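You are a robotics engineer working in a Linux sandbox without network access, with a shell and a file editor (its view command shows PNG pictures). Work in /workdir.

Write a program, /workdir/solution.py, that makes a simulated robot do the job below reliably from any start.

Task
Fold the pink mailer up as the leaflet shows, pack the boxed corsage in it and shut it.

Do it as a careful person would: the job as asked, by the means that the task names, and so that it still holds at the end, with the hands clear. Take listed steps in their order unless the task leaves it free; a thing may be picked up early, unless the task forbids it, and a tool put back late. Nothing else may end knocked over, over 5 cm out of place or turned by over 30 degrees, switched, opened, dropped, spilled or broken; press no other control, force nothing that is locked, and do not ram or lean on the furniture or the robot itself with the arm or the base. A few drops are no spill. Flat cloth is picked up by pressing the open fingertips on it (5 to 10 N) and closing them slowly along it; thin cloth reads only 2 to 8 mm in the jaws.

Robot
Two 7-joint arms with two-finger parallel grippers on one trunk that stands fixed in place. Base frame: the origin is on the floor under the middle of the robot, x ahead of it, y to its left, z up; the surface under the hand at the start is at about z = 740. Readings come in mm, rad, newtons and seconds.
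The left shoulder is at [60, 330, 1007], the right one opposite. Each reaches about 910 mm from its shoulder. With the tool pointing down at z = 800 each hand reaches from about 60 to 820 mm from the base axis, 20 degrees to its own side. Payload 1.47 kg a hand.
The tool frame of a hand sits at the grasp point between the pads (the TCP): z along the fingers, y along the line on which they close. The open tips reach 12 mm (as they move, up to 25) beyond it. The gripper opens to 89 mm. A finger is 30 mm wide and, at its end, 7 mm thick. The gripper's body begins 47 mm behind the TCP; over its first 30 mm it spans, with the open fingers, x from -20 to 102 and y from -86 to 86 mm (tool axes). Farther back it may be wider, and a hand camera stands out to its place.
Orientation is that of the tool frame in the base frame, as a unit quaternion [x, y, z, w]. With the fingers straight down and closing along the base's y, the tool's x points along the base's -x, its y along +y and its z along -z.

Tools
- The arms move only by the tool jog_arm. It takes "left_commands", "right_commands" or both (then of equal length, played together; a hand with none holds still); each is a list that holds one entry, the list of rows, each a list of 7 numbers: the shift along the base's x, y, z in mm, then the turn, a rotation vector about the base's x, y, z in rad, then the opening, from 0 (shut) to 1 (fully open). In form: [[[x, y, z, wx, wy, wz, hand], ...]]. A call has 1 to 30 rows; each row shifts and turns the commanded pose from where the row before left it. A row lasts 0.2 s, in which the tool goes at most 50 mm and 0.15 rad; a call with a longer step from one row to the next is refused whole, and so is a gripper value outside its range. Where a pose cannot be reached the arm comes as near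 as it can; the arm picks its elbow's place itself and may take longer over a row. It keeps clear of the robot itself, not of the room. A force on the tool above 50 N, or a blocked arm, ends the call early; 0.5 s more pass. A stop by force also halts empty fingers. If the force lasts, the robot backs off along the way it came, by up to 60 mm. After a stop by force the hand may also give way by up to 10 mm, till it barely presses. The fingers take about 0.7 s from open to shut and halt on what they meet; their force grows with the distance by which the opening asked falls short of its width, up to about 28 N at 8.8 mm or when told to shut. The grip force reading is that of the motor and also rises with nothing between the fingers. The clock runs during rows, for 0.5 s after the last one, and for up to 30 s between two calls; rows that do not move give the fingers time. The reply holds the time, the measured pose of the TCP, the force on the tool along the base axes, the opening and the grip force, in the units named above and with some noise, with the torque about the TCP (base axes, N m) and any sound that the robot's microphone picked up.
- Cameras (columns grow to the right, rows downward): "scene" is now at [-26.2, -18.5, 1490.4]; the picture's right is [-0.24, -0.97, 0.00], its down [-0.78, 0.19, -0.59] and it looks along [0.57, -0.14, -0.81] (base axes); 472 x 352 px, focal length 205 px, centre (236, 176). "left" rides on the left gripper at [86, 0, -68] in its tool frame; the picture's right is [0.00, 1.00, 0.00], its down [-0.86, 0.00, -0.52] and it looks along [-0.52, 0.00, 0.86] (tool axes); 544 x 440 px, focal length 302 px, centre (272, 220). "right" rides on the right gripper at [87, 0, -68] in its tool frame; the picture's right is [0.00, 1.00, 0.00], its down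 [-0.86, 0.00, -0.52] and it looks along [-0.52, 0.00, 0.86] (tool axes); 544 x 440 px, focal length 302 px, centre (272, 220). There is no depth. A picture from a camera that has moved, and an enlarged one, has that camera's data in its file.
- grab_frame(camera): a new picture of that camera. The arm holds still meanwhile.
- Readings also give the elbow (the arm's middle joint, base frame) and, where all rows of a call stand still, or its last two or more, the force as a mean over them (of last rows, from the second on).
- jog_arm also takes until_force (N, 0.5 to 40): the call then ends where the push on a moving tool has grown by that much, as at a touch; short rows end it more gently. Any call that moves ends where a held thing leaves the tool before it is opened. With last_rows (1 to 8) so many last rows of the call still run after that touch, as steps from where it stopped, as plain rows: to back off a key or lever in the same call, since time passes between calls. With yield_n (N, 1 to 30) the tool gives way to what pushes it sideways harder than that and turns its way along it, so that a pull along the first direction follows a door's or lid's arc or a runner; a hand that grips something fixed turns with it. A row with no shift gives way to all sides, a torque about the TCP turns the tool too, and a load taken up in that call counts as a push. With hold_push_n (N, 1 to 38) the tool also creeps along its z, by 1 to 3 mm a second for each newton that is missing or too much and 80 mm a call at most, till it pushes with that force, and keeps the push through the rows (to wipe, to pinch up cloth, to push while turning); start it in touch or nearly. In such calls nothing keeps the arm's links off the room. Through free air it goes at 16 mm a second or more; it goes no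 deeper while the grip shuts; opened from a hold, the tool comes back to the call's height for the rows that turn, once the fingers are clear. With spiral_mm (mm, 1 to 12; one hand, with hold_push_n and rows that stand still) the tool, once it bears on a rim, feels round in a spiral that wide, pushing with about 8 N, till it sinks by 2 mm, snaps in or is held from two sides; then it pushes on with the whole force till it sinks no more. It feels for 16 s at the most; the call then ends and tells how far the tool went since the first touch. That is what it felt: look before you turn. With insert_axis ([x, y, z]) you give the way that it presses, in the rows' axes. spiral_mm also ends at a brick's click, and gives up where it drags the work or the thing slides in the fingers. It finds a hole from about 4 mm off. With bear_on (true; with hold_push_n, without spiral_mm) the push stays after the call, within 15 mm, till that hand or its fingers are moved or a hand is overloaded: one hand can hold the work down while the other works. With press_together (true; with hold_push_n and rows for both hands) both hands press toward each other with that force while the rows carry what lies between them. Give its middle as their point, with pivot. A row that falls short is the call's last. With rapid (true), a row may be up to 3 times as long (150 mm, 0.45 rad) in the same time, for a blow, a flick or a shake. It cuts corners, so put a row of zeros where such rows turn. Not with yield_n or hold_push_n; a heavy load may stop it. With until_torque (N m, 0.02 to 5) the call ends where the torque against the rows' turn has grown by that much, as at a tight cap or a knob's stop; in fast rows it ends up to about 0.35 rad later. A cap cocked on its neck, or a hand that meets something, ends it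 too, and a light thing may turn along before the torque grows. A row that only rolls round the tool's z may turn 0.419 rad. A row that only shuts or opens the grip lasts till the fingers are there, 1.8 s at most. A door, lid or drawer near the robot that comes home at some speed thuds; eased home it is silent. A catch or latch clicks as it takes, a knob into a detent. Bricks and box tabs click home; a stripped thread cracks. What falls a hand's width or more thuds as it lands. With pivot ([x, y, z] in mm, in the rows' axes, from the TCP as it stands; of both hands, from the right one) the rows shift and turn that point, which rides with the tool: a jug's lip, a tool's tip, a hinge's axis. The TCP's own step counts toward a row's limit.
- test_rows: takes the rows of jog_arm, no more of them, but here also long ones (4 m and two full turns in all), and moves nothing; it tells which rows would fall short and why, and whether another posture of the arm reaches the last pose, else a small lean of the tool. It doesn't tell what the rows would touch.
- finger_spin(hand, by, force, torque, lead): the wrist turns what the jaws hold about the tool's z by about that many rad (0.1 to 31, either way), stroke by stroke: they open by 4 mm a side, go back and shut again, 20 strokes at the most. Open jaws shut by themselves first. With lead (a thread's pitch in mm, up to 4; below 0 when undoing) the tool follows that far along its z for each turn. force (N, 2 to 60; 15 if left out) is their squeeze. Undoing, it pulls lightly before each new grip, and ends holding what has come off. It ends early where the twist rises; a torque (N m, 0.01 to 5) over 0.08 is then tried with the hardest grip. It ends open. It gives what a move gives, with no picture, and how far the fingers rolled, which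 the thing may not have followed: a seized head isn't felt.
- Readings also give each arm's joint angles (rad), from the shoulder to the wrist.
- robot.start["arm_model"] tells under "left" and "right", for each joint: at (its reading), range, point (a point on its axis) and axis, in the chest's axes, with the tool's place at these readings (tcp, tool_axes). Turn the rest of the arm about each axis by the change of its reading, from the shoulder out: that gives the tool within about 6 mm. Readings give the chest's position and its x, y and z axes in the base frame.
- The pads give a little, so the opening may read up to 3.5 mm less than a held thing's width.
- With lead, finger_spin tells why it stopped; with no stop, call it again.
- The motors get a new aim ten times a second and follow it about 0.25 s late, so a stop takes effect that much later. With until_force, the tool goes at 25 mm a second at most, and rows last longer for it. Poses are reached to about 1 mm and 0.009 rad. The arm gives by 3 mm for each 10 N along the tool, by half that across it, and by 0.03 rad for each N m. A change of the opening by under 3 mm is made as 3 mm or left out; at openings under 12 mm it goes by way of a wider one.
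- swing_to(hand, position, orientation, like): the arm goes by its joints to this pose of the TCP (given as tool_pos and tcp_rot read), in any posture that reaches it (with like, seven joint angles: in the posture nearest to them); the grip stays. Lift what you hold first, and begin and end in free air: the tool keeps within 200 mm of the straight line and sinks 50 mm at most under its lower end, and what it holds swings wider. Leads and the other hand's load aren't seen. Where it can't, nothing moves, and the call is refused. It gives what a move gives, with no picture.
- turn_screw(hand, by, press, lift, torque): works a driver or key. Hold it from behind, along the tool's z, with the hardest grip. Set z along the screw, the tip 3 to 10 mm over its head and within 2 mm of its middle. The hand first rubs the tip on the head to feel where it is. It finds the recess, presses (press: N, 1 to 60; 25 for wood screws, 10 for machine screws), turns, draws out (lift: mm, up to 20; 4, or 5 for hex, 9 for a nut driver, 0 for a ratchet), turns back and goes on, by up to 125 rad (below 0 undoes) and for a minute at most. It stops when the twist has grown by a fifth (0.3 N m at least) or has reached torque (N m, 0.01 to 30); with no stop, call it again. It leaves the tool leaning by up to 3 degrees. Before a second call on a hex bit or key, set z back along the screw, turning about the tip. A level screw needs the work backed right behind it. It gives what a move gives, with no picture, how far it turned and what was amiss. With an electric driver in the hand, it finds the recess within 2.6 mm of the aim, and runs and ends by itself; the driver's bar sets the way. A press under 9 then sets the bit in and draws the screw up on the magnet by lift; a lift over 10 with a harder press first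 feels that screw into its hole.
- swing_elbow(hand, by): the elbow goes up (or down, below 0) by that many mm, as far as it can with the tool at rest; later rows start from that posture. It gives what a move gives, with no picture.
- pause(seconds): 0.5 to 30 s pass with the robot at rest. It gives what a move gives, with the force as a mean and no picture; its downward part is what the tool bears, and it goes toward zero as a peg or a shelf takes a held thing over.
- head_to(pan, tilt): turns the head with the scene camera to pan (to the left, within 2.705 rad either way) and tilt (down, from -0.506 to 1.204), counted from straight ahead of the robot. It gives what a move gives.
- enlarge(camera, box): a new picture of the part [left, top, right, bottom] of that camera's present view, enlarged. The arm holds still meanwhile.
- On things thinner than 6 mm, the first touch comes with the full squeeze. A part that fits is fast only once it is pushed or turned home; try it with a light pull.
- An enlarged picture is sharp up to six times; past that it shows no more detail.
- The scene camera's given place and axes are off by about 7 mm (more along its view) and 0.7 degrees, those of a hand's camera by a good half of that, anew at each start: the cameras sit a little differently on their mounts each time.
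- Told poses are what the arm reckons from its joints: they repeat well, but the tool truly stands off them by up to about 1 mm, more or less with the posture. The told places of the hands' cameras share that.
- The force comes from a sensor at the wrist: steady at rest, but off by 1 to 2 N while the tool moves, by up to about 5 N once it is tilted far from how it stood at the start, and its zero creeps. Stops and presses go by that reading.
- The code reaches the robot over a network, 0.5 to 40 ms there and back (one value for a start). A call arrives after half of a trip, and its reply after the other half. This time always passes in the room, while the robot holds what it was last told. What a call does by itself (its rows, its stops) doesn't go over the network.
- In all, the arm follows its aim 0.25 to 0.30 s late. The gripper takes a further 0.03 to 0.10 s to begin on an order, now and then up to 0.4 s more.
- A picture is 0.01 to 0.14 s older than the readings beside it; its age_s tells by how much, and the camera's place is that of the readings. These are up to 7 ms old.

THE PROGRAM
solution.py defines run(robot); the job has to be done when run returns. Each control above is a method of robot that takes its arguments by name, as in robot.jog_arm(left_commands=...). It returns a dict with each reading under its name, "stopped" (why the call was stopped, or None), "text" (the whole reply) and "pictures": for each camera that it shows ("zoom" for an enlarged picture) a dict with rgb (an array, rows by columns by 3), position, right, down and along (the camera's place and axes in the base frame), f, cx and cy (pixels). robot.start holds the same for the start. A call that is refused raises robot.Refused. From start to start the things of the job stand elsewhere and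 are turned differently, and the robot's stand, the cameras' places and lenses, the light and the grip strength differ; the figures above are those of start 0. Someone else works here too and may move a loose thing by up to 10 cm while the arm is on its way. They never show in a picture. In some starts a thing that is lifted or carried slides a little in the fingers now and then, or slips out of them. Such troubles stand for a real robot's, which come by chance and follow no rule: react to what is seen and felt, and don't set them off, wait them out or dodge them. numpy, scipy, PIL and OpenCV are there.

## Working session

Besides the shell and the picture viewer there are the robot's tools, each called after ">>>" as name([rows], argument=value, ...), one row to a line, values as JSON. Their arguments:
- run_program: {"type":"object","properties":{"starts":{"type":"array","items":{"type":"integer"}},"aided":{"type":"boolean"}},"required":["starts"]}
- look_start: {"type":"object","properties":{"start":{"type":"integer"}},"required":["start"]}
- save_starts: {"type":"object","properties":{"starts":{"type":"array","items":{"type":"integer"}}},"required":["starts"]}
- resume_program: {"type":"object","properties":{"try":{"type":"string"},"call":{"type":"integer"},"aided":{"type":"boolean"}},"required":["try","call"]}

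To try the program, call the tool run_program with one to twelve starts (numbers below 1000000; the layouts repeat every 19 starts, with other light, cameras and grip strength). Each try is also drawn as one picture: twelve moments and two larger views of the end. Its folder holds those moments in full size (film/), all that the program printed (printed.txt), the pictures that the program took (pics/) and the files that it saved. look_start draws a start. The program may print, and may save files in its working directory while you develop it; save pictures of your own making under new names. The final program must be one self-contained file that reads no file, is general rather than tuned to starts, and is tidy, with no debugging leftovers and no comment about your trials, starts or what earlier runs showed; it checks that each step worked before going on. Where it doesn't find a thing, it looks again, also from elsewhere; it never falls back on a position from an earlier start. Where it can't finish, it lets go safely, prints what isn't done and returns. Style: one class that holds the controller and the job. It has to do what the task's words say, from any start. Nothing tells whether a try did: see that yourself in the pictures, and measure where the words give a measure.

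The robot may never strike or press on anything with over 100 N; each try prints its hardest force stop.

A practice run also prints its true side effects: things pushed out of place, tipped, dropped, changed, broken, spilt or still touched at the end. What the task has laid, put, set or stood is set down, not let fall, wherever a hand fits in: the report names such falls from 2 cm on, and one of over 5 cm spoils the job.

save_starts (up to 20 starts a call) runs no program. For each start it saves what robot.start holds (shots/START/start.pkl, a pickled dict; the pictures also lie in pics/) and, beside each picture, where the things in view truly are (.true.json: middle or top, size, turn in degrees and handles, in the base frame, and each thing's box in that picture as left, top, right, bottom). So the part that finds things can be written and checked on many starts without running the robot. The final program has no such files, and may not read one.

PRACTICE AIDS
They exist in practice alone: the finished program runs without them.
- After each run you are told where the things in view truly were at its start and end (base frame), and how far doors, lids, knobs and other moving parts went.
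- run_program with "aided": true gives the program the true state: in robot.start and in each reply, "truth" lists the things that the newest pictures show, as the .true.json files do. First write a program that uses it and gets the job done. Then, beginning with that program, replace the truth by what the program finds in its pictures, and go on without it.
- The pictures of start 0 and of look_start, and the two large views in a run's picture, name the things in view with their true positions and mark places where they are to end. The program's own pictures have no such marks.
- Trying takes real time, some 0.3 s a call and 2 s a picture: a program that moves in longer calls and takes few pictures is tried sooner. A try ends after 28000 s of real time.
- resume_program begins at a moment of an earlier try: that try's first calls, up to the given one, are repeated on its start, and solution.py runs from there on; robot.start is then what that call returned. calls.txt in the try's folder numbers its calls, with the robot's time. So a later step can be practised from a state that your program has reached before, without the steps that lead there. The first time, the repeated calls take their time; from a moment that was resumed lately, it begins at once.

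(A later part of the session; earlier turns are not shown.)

View /workdir/pics/z.png

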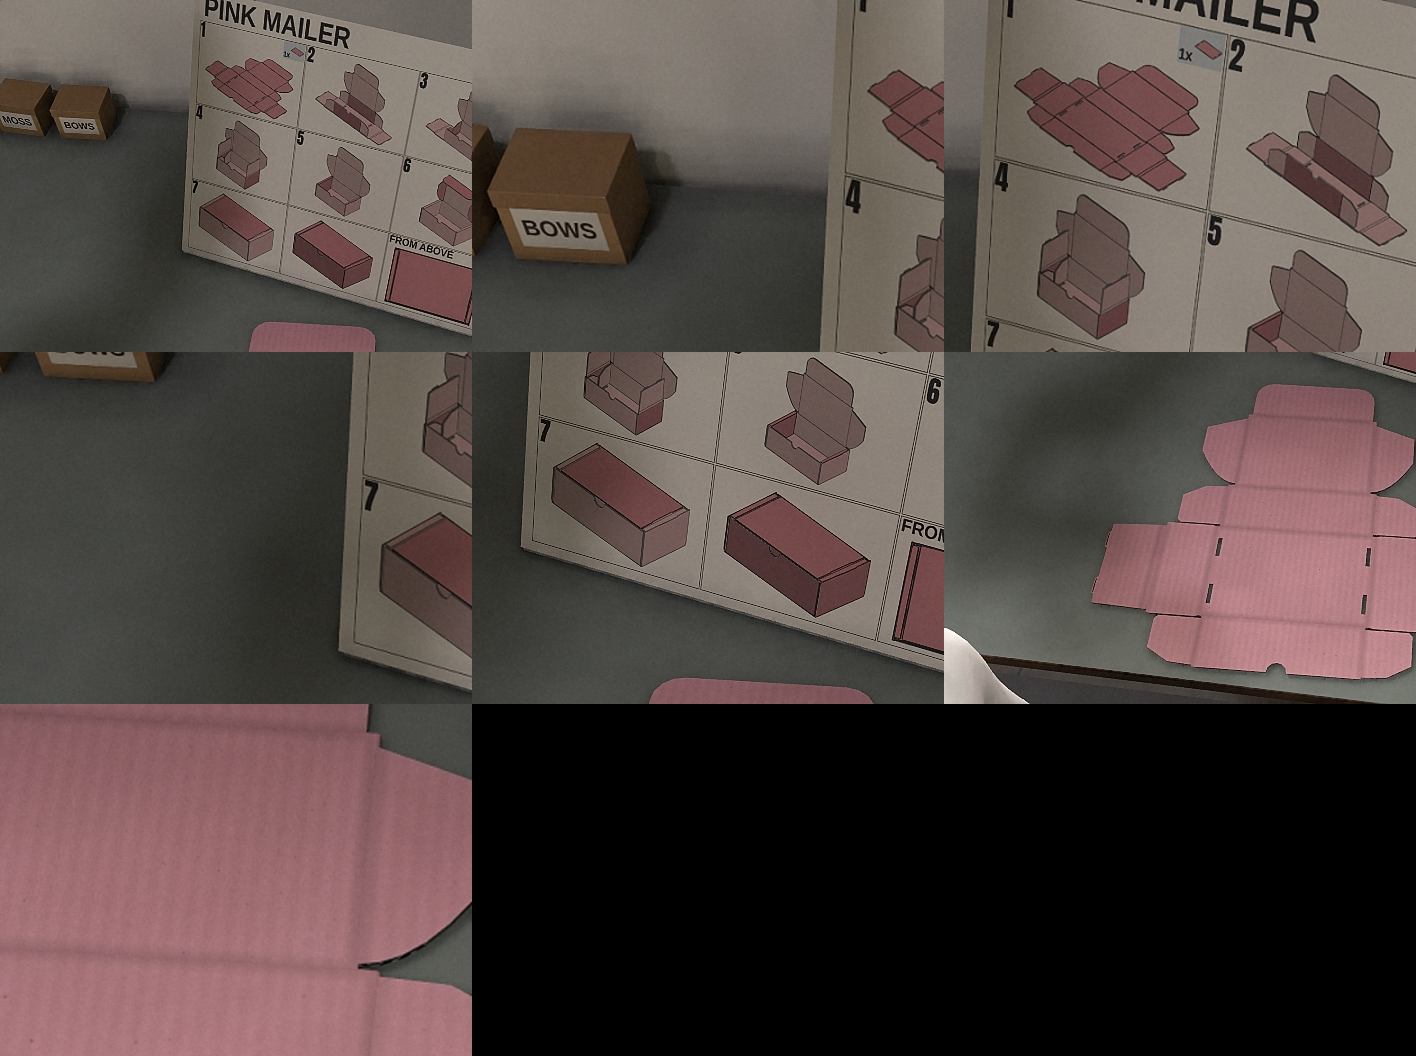

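View /workdir/runs/002_start7/film.png

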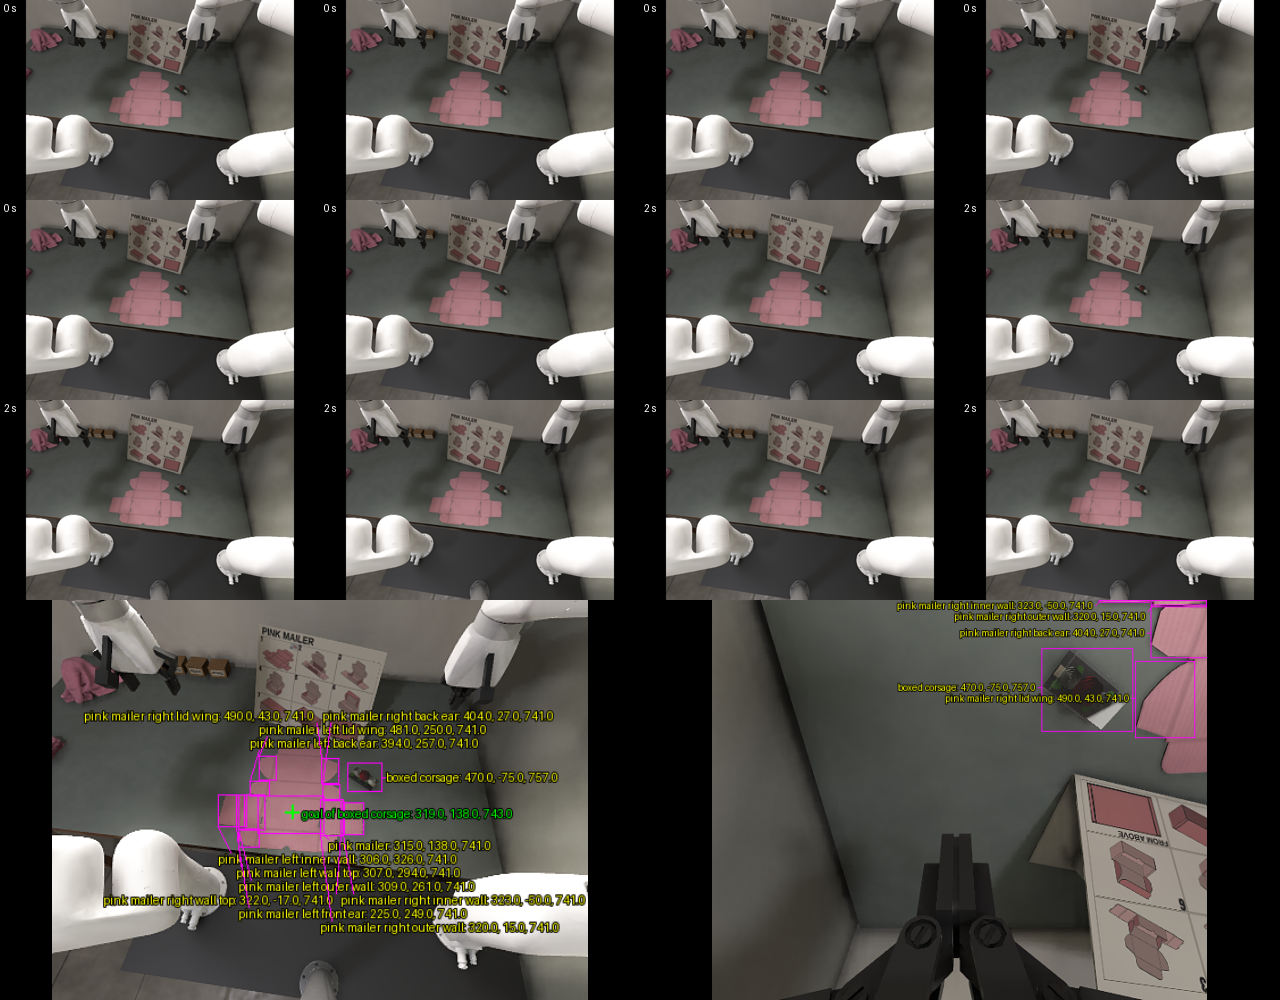

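```bash
cd /workdir && cat > solution.py <<'EOF'
import numpy as np, json
def run(robot):
    s=robot.start
    r=robot.jog_arm(left_commands=[[[0,15,0,0,0,0,1]]*5], right_commands=[[[0,-30,0,0,0,0,0]]*5])
    for b in [[238,30,282,72],[268,36,312,78],[198,55,242,92],[232,60,276,98],[262,66,306,106],[196,80,300,135]]:
        r=robot.enlarge(camera='scene', box=b)
    r=robot.enlarge(camera='scene', box=[135,115,295,235])
    # left camera straight above the blank
    r=robot.jog_arm(left_commands=[[[-4,-30,-2,0,0.054,0,0]]*10])
    r=robot.grab_frame(camera='left')
    print(r['text'])
    r=robot.jog_arm(left_commands=[[[10,0,-8,0,0,0,0]]*10])
    r=robot.grab_frame(camera='left')
    print(r['text'])
    r=robot.grab_frame(camera='scene')
EOF
```

```text
(no output)
```

>>> run_program(starts=[7], aided=true)

```text
start 7: the program ran to its end; ended at 8 s after 13 calls; force stops 0; side effects: none; picture: runs/003_start7/film.png
truly, at the start (base frame, mm): pink mailer middle [315.0, 138.0, 741.0], turned -87.0 degrees; boxed corsage middle [470.0, -75.0, 757.0], turned -123.0 degrees; pink mailer inside top [319.0, 138.0, 743.0], turned -87.0 degrees; pink mailer right lid wing middle [490.0, 43.0, 741.0], turned to 0.0 degrees (shut 90.0, open 0.0); pink mailer right back ear middle [404.0, 27.0, 741.0], turned to 0.0 degrees (shut 90.0, open 0.0); pink mailer left back ear middle [394.0, 257.0, 741.0], turned to 0.0 degrees (shut 90.0, open 0.0); pink mailer left lid wing middle [481.0, 250.0, 741.0], turned to 0.0 degrees (shut 90.0, open 0.0); pink mailer left inner wall middle [306.0, 326.0, 741.0], turned to 0.0 degrees (shut 90.0, open 0.0); pink mailer right inner wall middle [323.0, -50.0, 741.0], turned to 0.0 degrees (shut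 90.0, open 0.0); pink mailer left wall top middle [307.0, 294.0, 741.0], turned to 0.0 degrees (shut 90.0, open 0.0); pink mailer right wall top middle [322.0, -17.0, 741.0], turned to 0.0 degrees (shut 90.0, open 0.0); pink mailer left outer wall middle [309.0, 261.0, 741.0], turned to -0.0 degrees (shut 90.0, open 0.0); pink mailer right outer wall middle [320.0, 15.0, 741.0], turned to -0.0 degrees (shut 90.0, open 0.0); mailer leaflet middle [738.0, 122.0, 873.0], turned -104.0 degrees; pink mailer lid middle [485.0, 146.0, 741.0], turned to -0.0 degrees (shut 90.0, open 0.0); pink mailer tuck flap middle [565.0, 150.0, 741.0], turned to -0.0 degrees (shut 90.0, open 0.0)
truly, at the end (base frame, mm): pink mailer middle [315.0, 138.0, 741.0], turned -87.0 degrees; boxed corsage middle [470.0, -75.0, 757.0], turned -123.0 degrees; pink mailer inside top [319.0, 138.0, 743.0], turned -87.0 degrees; pink mailer lid middle [485.0, 146.0, 741.0], turned to -0.0 degrees (shut 90.0, open 0.0); pink mailer tuck flap middle [565.0, 150.0, 741.0], turned to -0.0 degrees (shut 90.0, open 0.0); pink mailer back wall middle [401.0, 142.0, 741.0], turned to -0.0 degrees (shut 90.0, open 0.0); pink mailer right lid wing middle [490.0, 43.0, 741.0], turned to 0.0 degrees (shut 90.0, open 0.0); pink mailer left lid wing middle [481.0, 250.0, 741.0], turned to 0.0 degrees (shut 90.0, open 0.0); pink mailer right back ear middle [404.0, 27.0, 741.0], turned to 0.0 degrees (shut 90.0, open 0.0); pink mailer left back ear middle [394.0, 257.0, 741.0], turned to 0.0 degrees (shut 90.0, open 0.0); mailer leaflet middle [738.0, 122.0, 873.0], turned -104.0 degrees; pink mailer right outer wall middle [320.0, 15.0, 741.0], turned to -0.0 degrees (shut 90.0, open 0.0); pink mailer left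 outer wall middle [309.0, 261.0, 741.0], turned to -0.0 degrees (shut 90.0, open 0.0); pink mailer right wall top middle [322.0, -17.0, 741.0], turned to 0.0 degrees (shut 90.0, open 0.0); pink mailer left wall top middle [307.0, 294.0, 741.0], turned to 0.0 degrees (shut 90.0, open 0.0); pink mailer right inner wall middle [323.0, -50.0, 741.0], turned to 0.0 degrees (shut 90.0, open 0.0)
truly, parts that move: pink mailer right lid wing turns from 90 (shut) to 0 (open) degrees: 0 at the start, 0 to 0 on the way, 0 at the end; pink mailer right back ear turns from 90 (shut) to 0 (open) degrees: 0 at the start, 0 to 0 on the way, 0 at the end; pink mailer left back ear turns from 90 (shut) to 0 (open) degrees: 0 at the start, 0 to 0 on the way, 0 at the end; pink mailer left lid wing turns from 90 (shut) to 0 (open) degrees: 0 at the start, 0 to 0 on the way, 0 at the end; pink mailer left inner wall turns from 90 (shut) to 0 (open) degrees: 0 at the start, 0 to 0 on the way, 0 at the end; pink mailer right inner wall turns from 90 (shut) to 0 (open) degrees: 0 at the start, 0 to 0 on the way, 0 at the end; pink mailer left wall top turns from 90 (shut) to 0 (open) degrees: 0 at the start, 0 to 0 on the way, 0 at the end; pink mailer right wall top turns from 90 (shut) to 0 (open) degrees: 0 at the start, 0 to 0 on the way, 0 at the end
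taken
taken
```

```bash
cd /workdir && cat > mont.py <<'EOF'
import cv2, glob, sys, numpy as np, os
def mont(fs, out, cols=3, size=(544,440)):
    ims=[]
    for f in fs:
        im=cv2.imread(f)
        h,w=im.shape[:2]; s=min(size[0]/w,size[1]/h)
        im=cv2.resize(im,(int(w*s),int(h*s)),interpolation=cv2.INTER_AREA if s<1 else cv2.INTER_CUBIC)
        c=np.zeros((size[1],size[0],3),np.uint8); c[:im.shape[0],:im.shape[1]]=im
        cv2.putText(c,os.path.basename(f)[:-4],(3,14),0,0.5,(0,255,255),1)
        ims.append(c)
    while len(ims)%cols: ims.append(np.zeros_like(ims[0]))
    cv2.imwrite(out, np.vstack([np.hstack(ims[i:i+cols]) for i in range(0,len(ims),cols)]))
if __name__=='__main__':
    import argparse
    p=argparse.ArgumentParser(); p.add_argument('files',nargs='+'); p.add_argument('-c',type=int,default=3); p.add_argument('-w',type=int,default=472); p.add_argument('-r',type=float,default=0.75); p.add_argument('-o',default='pics/z.png')
    a=p.parse_args(); mont(a.files,a.o,a.c,(a.w,int(a.w*a.r)))
EOF
d=$(ls -d runs/* | tail -1); ls $d/pics; python3 mont.py $d/pics/00[2-7]_zoom.png
```

```text
000_left.json
000_left.png
000_right.json
000_right.png
000_scene.json
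000_scene.png
002_zoom.json
002_zoom.png
003_zoom.json
003_zoom.png
004_zoom.json
004_zoom.png
005_zoom.json
005_zoom.png
006_zoom.json
006_zoom.png
007_zoom.json
007_zoom.png
008_zoom.json
008_zoom.png
011_left.json
011_left.png
013_left.json
013_left.png
014_scene.json
014_scene.png
```

View /workdir/pics/z.png

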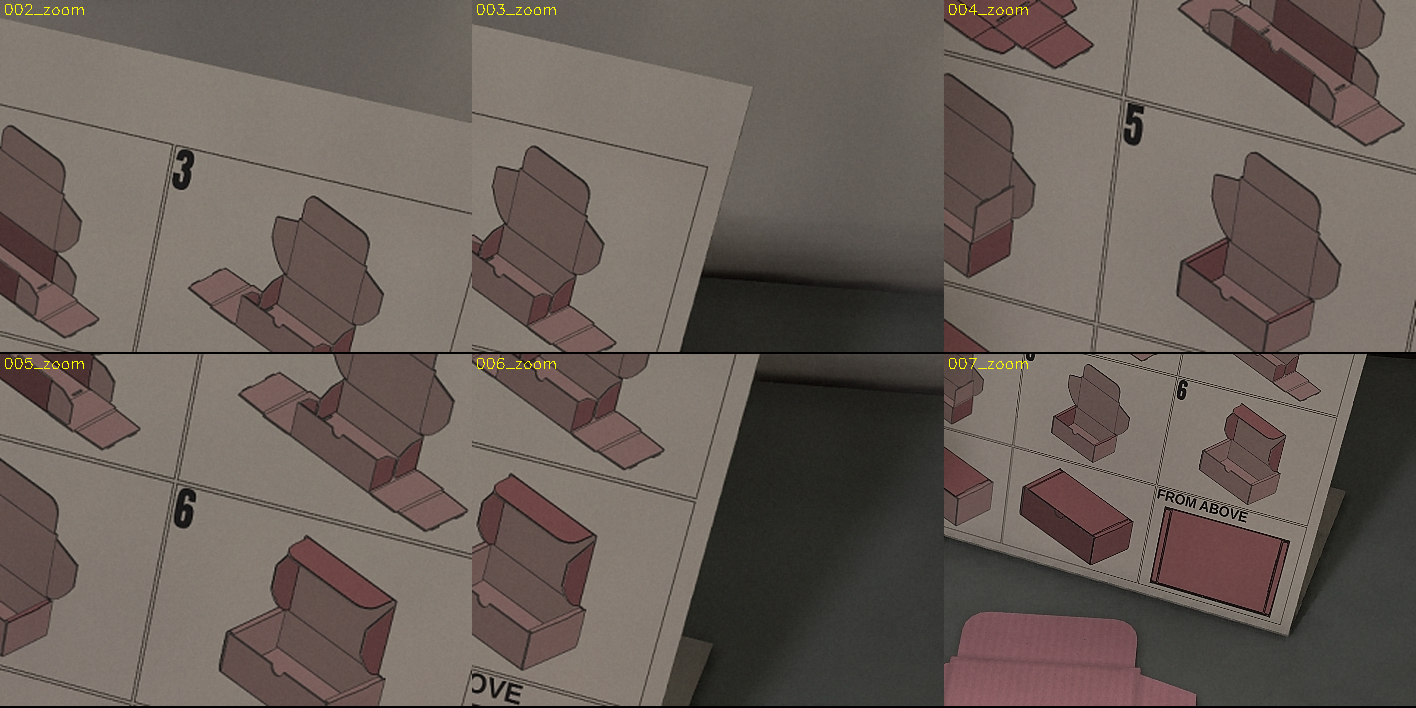

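```bash
cd /workdir && d=$(ls -d runs/* | tail -1); python3 mont.py -c 2 -w 800 -r 0.8 $d/pics/008_zoom.png $d/pics/01[13]_left.png $d/pics/014_scene.png; cat $d/pics/011_left.json
```

```text
{"position": [348.9, 136.7, 1166.4], "right": [-0.0007, 1.0, -0.0036], "down": [1.0, 0.0007, 0.0012], "along": [0.0012, -0.0036, -1.0], "f": 302.2, "cx": 272.0, "cy": 220.0, "age_s": 0.051}
```

View /workdir/pics/z.png

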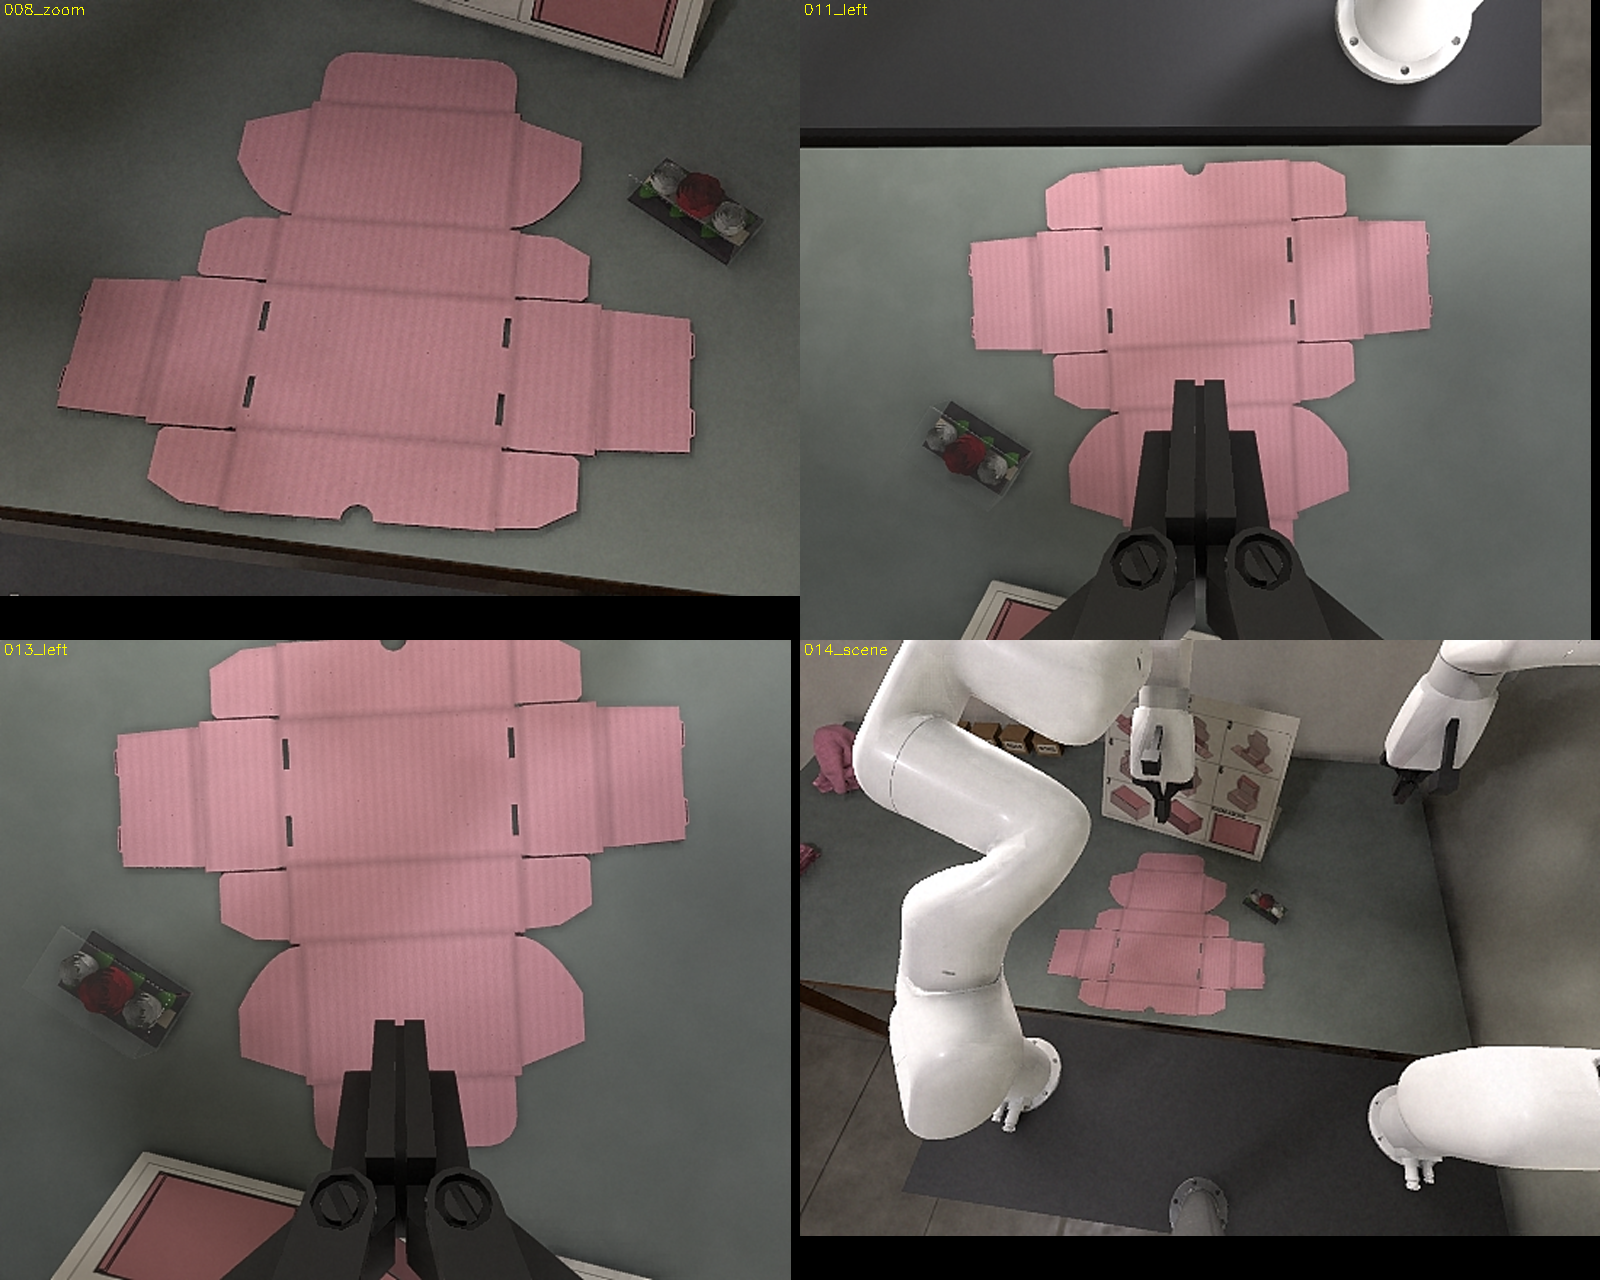

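```bash
cd /workdir && cat > geo.py <<'EOF'
import pickle, json, numpy as np, cv2
from collections import defaultdict
acc=defaultdict(lambda: defaultdict(list))
for i in range(19):
    t={}
    for c in ['scene','left','right']:
        for x in json.load(open(f'shots/{i}/pics/000_{c}.true.json'))['things']: t[x['name']]=x
    m=t['pink mailer']; c=np.array(m['centre'])[:2]
    l=np.array(t['pink mailer left inner wall']['centre'])[:2]; r=np.array(t['pink mailer right inner wall']['centre'])[:2]
    v=(l-r)/np.linalg.norm(l-r); u=np.array([v[1],-v[0]]); c=(l+r)/2
    print(i, np.round(np.degrees(np.arctan2(u[1],u[0])),1), c)
    for n,x in t.items():
        for k in ['centre','pivot','handles','top']:
            if k in x:
                p=np.array(x[k]).reshape(-1,3)[0]
                acc[n][k].append([(p[:2]-c)@u,(p[:2]-c)@v,p[2]])
for n in sorted(acc):
    print(n, {k:(np.round(np.mean(v,0),1).tolist(),len(v)) for k,v in acc[n].items()})
EOF
python3 geo.py
```

```text
0 -30.5 [456.5 -21. ]Traceback (most recent call last):
  File "/workdir/geo.py", line 9, in <module>
    l=np.array(t['pink mailer left inner wall']['centre'])[:2]; r=np.array(t['pink mailer right inner wall']['centre'])[:2]
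                                                                           ~^^^^^^^^^^^^^^^^^^^^^^^^^^^^^^^^
KeyError: 'pink mailer right inner wall'
```

```bash
cd /workdir && cat > geo.py <<'EOF'
import pickle, json, numpy as np, cv2
from collections import defaultdict
T=[]
for i in range(19):
    t={}
    for c in ['scene','left','right']:
        for x in json.load(open(f'shots/{i}/pics/000_{c}.true.json'))['things']: t[x['name']]=x
    T.append(t)
poses=[[*t['pink mailer']['centre'][:2],np.radians(t['pink mailer']['yaw']+90)] for t in T]
def pts(t):
    for n,x in t.items():
        if 'pink' not in n: continue
        for k in ['centre','pivot','handles','top']:
            if k in x: yield (n,k),np.array(x[k]).reshape(-1,3)[0][:2]
for it in range(6):
    acc=defaultdict(list)
    for t,(x,y,a) in zip(T,poses):
        R=np.array([[np.cos(a),-np.sin(a)],[np.sin(a),np.cos(a)]])
        for k,p in pts(t): acc[k].append(R.T@(p-[x,y]))
    M={k:np.mean(v,0) for k,v in acc.items()}
    for i,t in enumerate(T):
        A=np.array([M[k] for k,p in pts(t)]);B=np.array([p for k,p in pts(t)])
        a0,b0=A.mean(0),B.mean(0); H=(A-a0).T@(B-b0); a=np.arctan2(H[0,1]-H[1,0],H[0,0]+H[1,1])
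        R=np.array([[np.cos(a),-np.sin(a)],[np.sin(a),np.cos(a)]]); poses[i]=[*(b0-R@a0),a]
for k in sorted(M): print(k,np.round(M[k],1),len(acc[k]))
for i,p in enumerate(poses): print(i,np.round(p[:2],1),round(np.degrees(p[2]),2))
pickle.dump(poses,open('poses.pkl','wb'))
EOF
python3 geo.py
cat > rect.py <<'EOF'
import json, cv2, numpy as np, pickle, sys
def load(f):
    c=json.load(open(f[:-4]+'.json')); c={k:np.array(v) for k,v in c.items()}; c['rgb']=cv2.imread(f)[:,:,::-1]; return c
def proj(c,P):
    d=P-c['position']; z=d@c['along']
    return np.stack([c['cx']+c['f']*(d@c['right'])/z, c['cy']+c['f']*(d@c['down'])/z],-1)
if __name__=='__main__':
    x,y,a=pickle.load(open('poses.pkl','rb'))[7]
    S=3.2
    us=np.arange(290,-130,-1/S); vs=np.arange(230,-230,-1/S)
    V,U=np.meshgrid(vs,us)
    P=np.stack([x+U*np.cos(a)-V*np.sin(a),y+U*np.sin(a)+V*np.cos(a),0*U+743],-1)
    c=load('runs/003_start7/pics/008_zoom.png')
    m=proj(c,P).astype(np.float32)
    im=cv2.remap(np.ascontiguousarray(c['rgb'][:,:,::-1]),m[...,0]-.5,m[...,1]-.5,cv2.INTER_CUBIC)
    for u in range(-120,290,20):
        r=int((290-u)*S); cv2.line(im,(0,r),(im.shape[1],r),(255,255,0) if u%100==0 else (90,90,60),1); cv2.putText(im,str(u),(0,r),0,.45,(0,255,255))
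    for v in range(-220,230,20):
        r=int((230-v)*S); cv2.line(im,(r,0),(r,im.shape[0]),(255,255,0) if v%100==0 else (90,90,60),1); cv2.putText(im,str(v),(r,12),0,.45,(0,255,255))
    cv2.imwrite('pics/z.png',im)
EOF
python3 rect.py
```

```text
('pink mailer', 'centre') [ 0. -0.] 19
('pink mailer back wall', 'centre') [86.1 -0.1] 18
('pink mailer back wall', 'pivot') [56.5  0. ] 18
('pink mailer front wall', 'centre') [-85.7   0. ] 12
('pink mailer front wall', 'pivot') [-56.5  -0. ] 12
('pink mailer inside', 'top') [4. 0.] 19
('pink mailer left back ear', 'centre') [ 84.8 114.8] 19
('pink mailer left back ear', 'handles') [ 80.8 134.4] 19
('pink mailer left back ear', 'pivot') [86.7 89.8] 19
('pink mailer left front ear', 'centre') [-84.6 114.8] 16
('pink mailer left front ear', 'handles') [-80.8 134.4] 16
('pink mailer left front ear', 'pivot') [-86.7  89.8] 16
('pink mailer left inner wall', 'centre') [1.000e-01 1.881e+02] 18
('pink mailer left inner wall', 'handles') [1.000e-01 2.096e+02] 18
('pink mailer left inner wall', 'pivot') [ -0.  159.1] 18
('pink mailer left lid wing', 'centre') [171.2 103.6] 16
('pink mailer left lid wing', 'handles') [182.9 123.9] 16
('pink mailer left lid wing', 'pivot') [168.8  81.9] 16
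('pink mailer left outer wall', 'centre') [1.000e-01 1.229e+02] 19
('pink mailer left outer wall', 'pivot') [-0.  93.3] 19
('pink mailer left wall top', 'centre') [ -0.  155.8] 19
('pink mailer left wall top', 'pivot') [1.000e-01 1.524e+02] 19
('pink mailer lid', 'centre') [170.5  -0.2] 12
('pink mailer lid', 'pivot') [115.5  -0. ] 12
('pink mailer right back ear', 'centre') [  84.5 -114.9] 17
('pink mailer right back ear', 'handles') [  80.5 -134.4] 17
('pink mailer right back ear', 'pivot') [ 86.7 -90. ] 17
('pink mailer right front ear', 'centre') [ -84.8 -114.8] 13
('pink mailer right front ear', 'handles') [ -80.9 -134.3] 13
('pink mailer right front ear', 'pivot') [-86.8 -89.8] 13
('pink mailer right inner wall', 'centre') [-1.000e-01 -1.881e+02] 15
('pink mailer right inner wall', 'handles') [-1.000e-01 -2.094e+02] 15
('pink mailer right inner wall', 'pivot') [   0.  -159.1] 15
('pink mailer right lid wing', 'centre') [ 171.2 -103.6] 10
('pink mailer right lid wing', 'handles') [ 182.9 -124.1] 10
('pink mailer right lid wing', 'pivot') [168.9 -82.2] 10
('pink mailer right outer wall', 'centre') [-1.00e-01 -1.23e+02] 17
('pink mailer right outer wall', 'pivot') [ -0.1 -93.2] 17
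('pink mailer right wall top', 'centre') [-1.000e-01 -1.558e+02] 16
('pink mailer right wall top', 'pivot') [-1.000e-01 -1.524e+02] 16
('pink mailer tuck flap', 'centre') [ 2.512e+02 -2.000e-01] 7
('pink mailer tuck flap', 'handles') [269.4  -0. ] 7
('pink mailer tuck flap', 'pivot') [ 2.25e+02 -1.00e-01] 7
0 [456.4 -21.1] -30.56
1 [421.4  31.7] 36.66
2 [451.2  28.2] 31.35
3 [343.8  88.7] -7.16
4 [466.7  86.3] 2.5
5 [426.5 211.4] 19.23
6 [357.9  -0.7] 24.7
7 [314.6 138.2] 2.69
8 [320.1 156.5] -24.74
9 [389.7  39.5] -29.27
10 [292.3  51.9] -8.07
11 [392.6 168. ] 38.18
12 [428.1  39.9] 8.9
13 [405.1  43.6] 13.74
14 [439.5 -23.7] 20.83
15 [361.7  99.9] 37.3
16 [471.2  84.2] -11.25
17 [472.5 172.1] -15.73
18 [344.9 194. ] 38.87
```

View /workdir/pics/z.png

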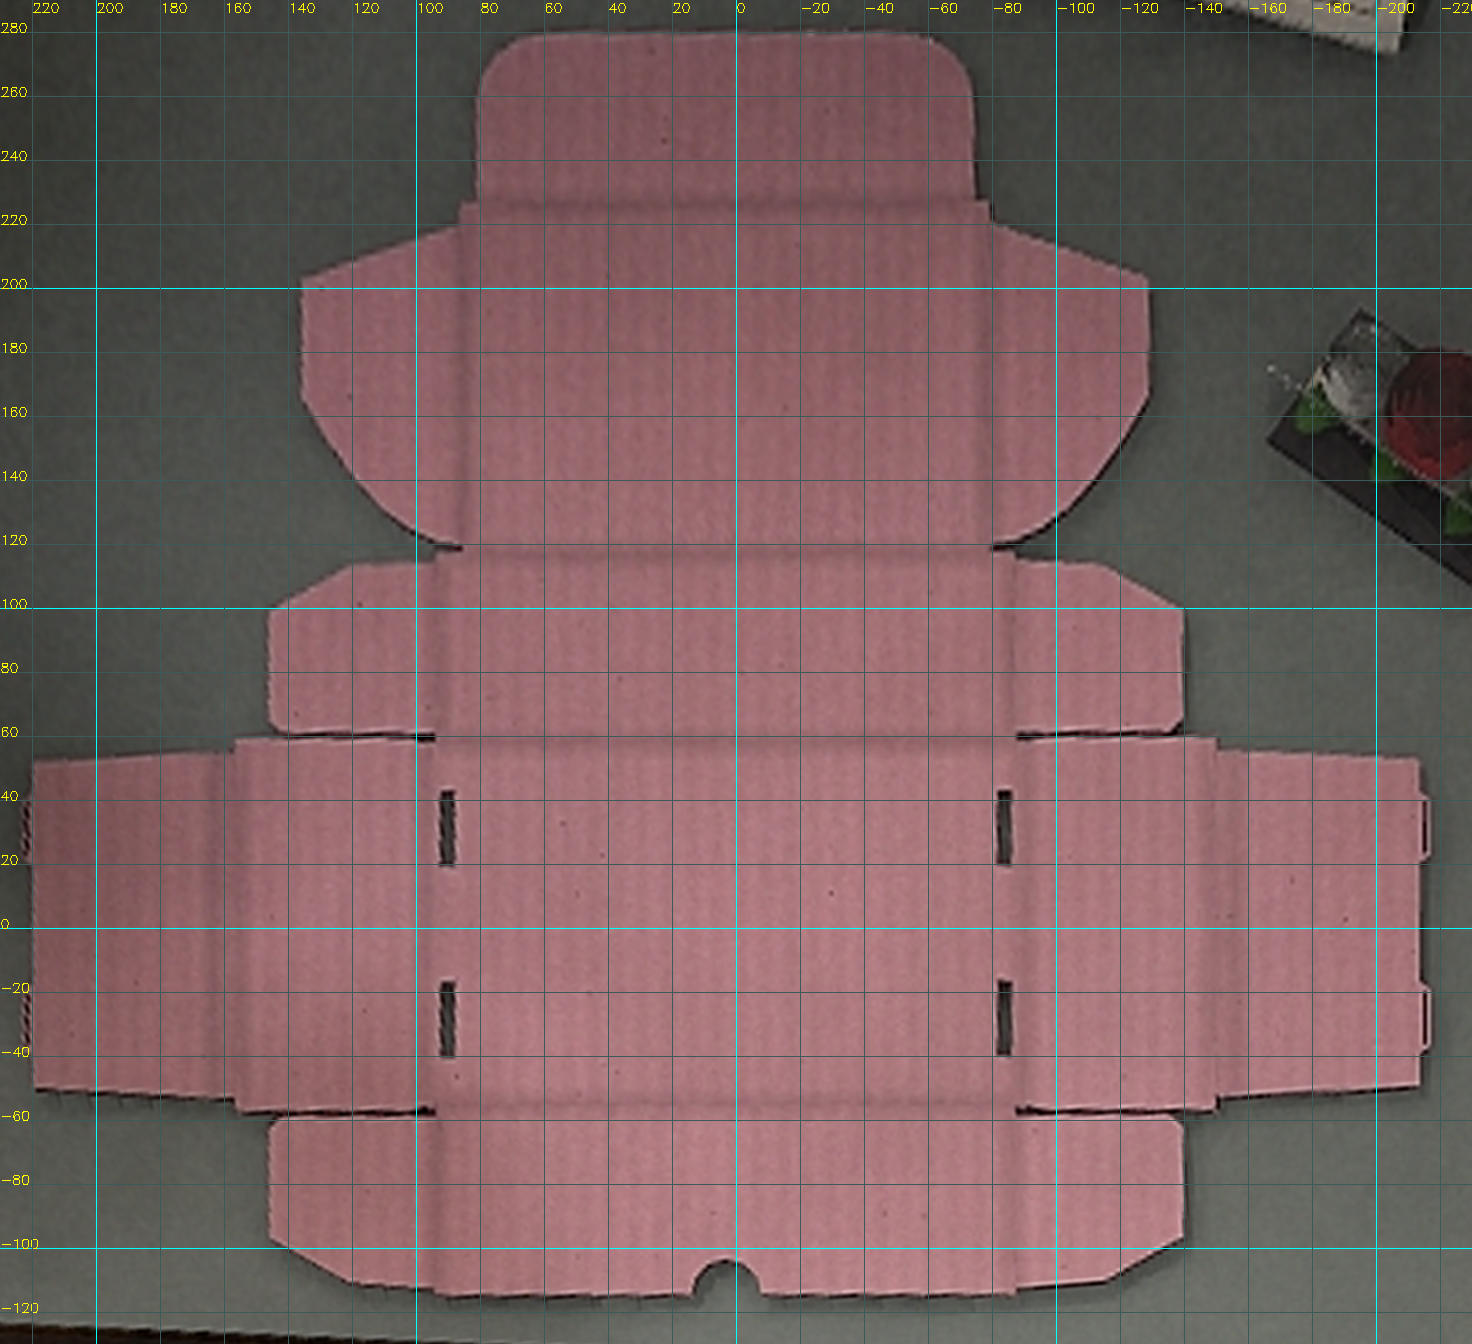

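```bash
cd /workdir
cat > base.py <<'EOF'
import numpy as np, json, cv2
from scipy.spatial.transform import Rotation as Rot
np.set_printoptions(precision=1, suppress=True, linewidth=200)
POSES=[(456.4,-21.1,-30.56),(421.4,31.7,36.66),(451.2,28.2,31.35),(343.8,88.7,-7.16),(466.7,86.3,2.5),(426.5,211.4,19.23),(357.9,-0.7,24.7),(314.6,138.2,2.69),(320.1,156.5,-24.74),(389.7,39.5,-29.27),(292.3,51.9,-8.07),(392.6,168.,38.18),(428.1,39.9,8.9),(405.1,43.6,13.74),(439.5,-23.7,20.83),(361.7,99.9,37.3),(471.2,84.2,-11.25),(472.5,172.1,-15.73),(344.9,194.,38.87)]
def A(*x): return np.array(x,float)
def unit(v): v=np.array(v,float); return v/np.linalg.norm(v)
def Rz(d): return Rot.from_euler('z',d,degrees=True).as_matrix()
def Ry(d): return Rot.from_euler('y',d,degrees=True).as_matrix()
def Rx(d): return Rot.from_euler('x',d,degrees=True).as_matrix()
DOWN=np.diag([-1.,1,-1])
def frame(z,x):
    z=unit(z); x=np.array(x,float); x=unit(x-z*(x@z)); return np.stack([x,np.cross(z,x),z],1)
class C:
    def __init__(s,robot):
        s.r=robot; s.last=robot.start; s.cmd={}; s.grip={}; s.truth={}
        for h in ('left','right'):
            s.sync(h); s.grip[h]=float(np.clip(s.last[h+'_opening']/89,0,1))
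            if s.grip[h]<0.03: s.grip[h]=0
        s.note(robot.start)
        s.o=A(0,0,740); s.B=np.eye(3)
        if 'pink mailer' in s.truth: s.from_truth()
    def from_truth(s):
        m=s.truth['pink mailer']; x,y=m['centre'][:2]; a=m['yaw']+90
        for p in POSES:
            if abs(p[0]-x)<.8 and abs(p[1]-y)<.8 and abs(p[2]-a)<.7: x,y,a=p
        s.o=A(x,y,740); s.B=Rz(a)
    def note(s,r):
        s.last=r
        s.fresh=set()
        for t in r.get('truth') or []: s.truth[t['name']]=t; s.fresh.add(t['name'])
        if r.get('stopped'): print('STOP',r['stopped'])
        return r
    def pose(s,h): return np.array(s.last[h+'_tool_pos'],float),Rot.from_quat(s.last[h+'_tcp_rot']).as_matrix()
    def sync(s,h): s.cmd[h]=s.pose(h)
    def W(s,p): return s.o+s.B@np.array(p,float)
    def L(s,p): return s.B.T@(np.array(p,float)-s.o)
    def force(s,h): return s.B.T@np.array(s.last[h+'_contact_force'])
    def rows(s,h,way,step,turn):
        p,R=s.cmd[h]; g=s.grip[h]; out=[]
        for w in way:
            q,Q=w[0],w[1]
            if len(w)>2: g=w[2]
            d=q-p; rv=Rot.from_matrix(Q@R.T).as_rotvec()
            n=max(1,int(np.ceil(max(np.linalg.norm(d)/step,np.linalg.norm(rv)/turn))))
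            out+=[[*(d/n),*(rv/n),g]]*n; p,R=q,Q
        return out,(p,R),g
    def go(s,left=None,right=None,step=40,turn=0.14,**kw):
        rows={}
        for h,way in (('left',left),('right',right)):
            if way is not None: rows[h],s.cmd[h],s.grip[h]=s.rows(h,way,step,turn)
        n=max(len(v) for v in rows.values())
        for h in rows: rows[h]=rows[h]+[[0,0,0,0,0,0,s.grip[h]]]*(n-len(rows[h]))
        for i in range(0,n,30):
            r=s.note(s.r.jog_arm(**{h+'_commands':[[[float(x) for x in row] for row in v[i:i+30]]] for h,v in rows.items()},**kw))
            if r['stopped']: break
        if r['stopped'] or 'hold_push_n' in kw or 'until_force' in kw:
            for h in rows: s.sync(h)
        else:
            for h in rows:
                e=s.pose(h)[0]-s.cmd[h][0]; er=Rot.from_matrix(s.pose(h)[1]@s.cmd[h][1].T).magnitude()
                if np.linalg.norm(e)>4 or er>0.04: print('OFF',h,e,round(er,3),r['text'][:200] if not r['text'].startswith('clock') else '')
        return r
    def at(s,p,R,tip=(0,0,25),g=None):
        Q=s.B@R; w=(s.W(p)-Q@np.array(tip,float),Q)
        return w if g is None else w+(g,)
    def tip(s,h,tip=(0,0,25)):
        p,R=s.pose(h); return s.L(p+R@np.array(tip,float))
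    def pic(s,c): return s.note(s.r.grab_frame(camera=c))['pictures'][c]
    def zoom(s,p=(0,0,30),half=60,cam='scene'):
        if not hasattr(s,'sc'): s.sc=s.pic('scene')
        c=s.sc; d=s.W(p)-c['position']; z=d@c['along']; x=c['cx']+c['f']*(d@c['right'])/z; y=c['cy']+c['f']*(d@c['down'])/z
        return s.note(s.r.enlarge(camera='scene',box=[int(x-half),int(y-half*.75),int(x+half),int(y+half*.75)]))
    def ang(s):
        o={}
        for n,t in s.truth.items():
            if 'now' in t and n in s.fresh and abs(t['now'])>0.4: o[''.join(w[0] for w in n.split()[2:]) if n!='pink mailer lid' else 'lid']=round(t['now'],1)
        m=s.truth.get('pink mailer')
        return ' '.join(f'{k}={v}' for k,v in sorted(o.items()))+(f" | box {s.L(m['centre'])} y{m['yaw']} t{m['tilt']}" if m else '')
    def show(s,tag,*hs):
        print(tag,*[f"{h[0]}:{s.tip(h)} F{s.force(h)}" for h in hs],s.ang())
EOF
cat > mk.sh <<'EOF'
#!/bin/bash
cat base.py "$@" > solution.py
EOF
chmod +x mk.sh
cat > e1.py <<'EOF'
def run(robot):
    c=C(robot)
    # view the right gripper from the side with the left camera
    Rl=frame([0,-0.86,-0.52],[0,-0.52,0.86])
    Rl=frame([0,-1,0.0],[0,0,1])
    Rl=Rx(31)@frame([0,-0.86,-0.52],[0,0,1]) if 0 else frame([0,-0.857,0.515],[0,0,1])
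    c.go(left=[(A(450,330,1000),Rz(0)@DOWN,1)],right=[(A(450,-50,950),DOWN,0)])
    c.go(left=[(A(450,250,950),frame([0,-1,-.0],[0,0,1]),1)],right=[(A(450,-30,860),DOWN,0)])
    print(c.last['text'])
    c.pic('left')
    c.go(right=[(A(450,-30,860),Rz(90)@DOWN,0)]); c.pic('left'); print(c.last['text'])
    c.go(right=[(A(450,-30,860),Rz(90)@DOWN,.5)]*5); c.pic('left')
    c.go(right=[(A(450,-30,860),Rz(90)@DOWN,1)]*5); c.pic('left')
    c.go(right=[(A(450,-130,860),DOWN,0),(A(330,-130,775),DOWN,0)])
    c.show('pre','right'); print(c.pose('right')[0])
    for i in range(12):
        c.go(right=[(A(330,-130,768-i*0.5),DOWN,0)]*3)
        print(c.cmd['right'][0],c.pose('right')[0],c.force('right'))
    for i in range(3):
        c.go(right=[c.cmd['right']]*3)
        print(c.cmd['right'][0],c.pose('right')[0],c.force('right'))
    for g in (0.15,0.25,0.5,0.75,1):
        c.go(right=[(A(330,-130,772),DOWN)]); c.go(right=[(A(330,-130,772),DOWN,g)]*6)
        print('free',c.cmd['right'][0],c.pose('right')[0],c.force('right'),c.last['right_opening'])
        r=c.go(right=[(A(330,-130,745),DOWN)],step=1,until_force=3)
        print(g,c.pose('right')[0],c.force('right'))
        r=c.go(right=[c.cmd['right']]*3)
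        print(g,c.pose('right')[0],c.force('right'))
    print(r['text'])
EOF
./mk.sh e1.py
```

```text
(no output)
```

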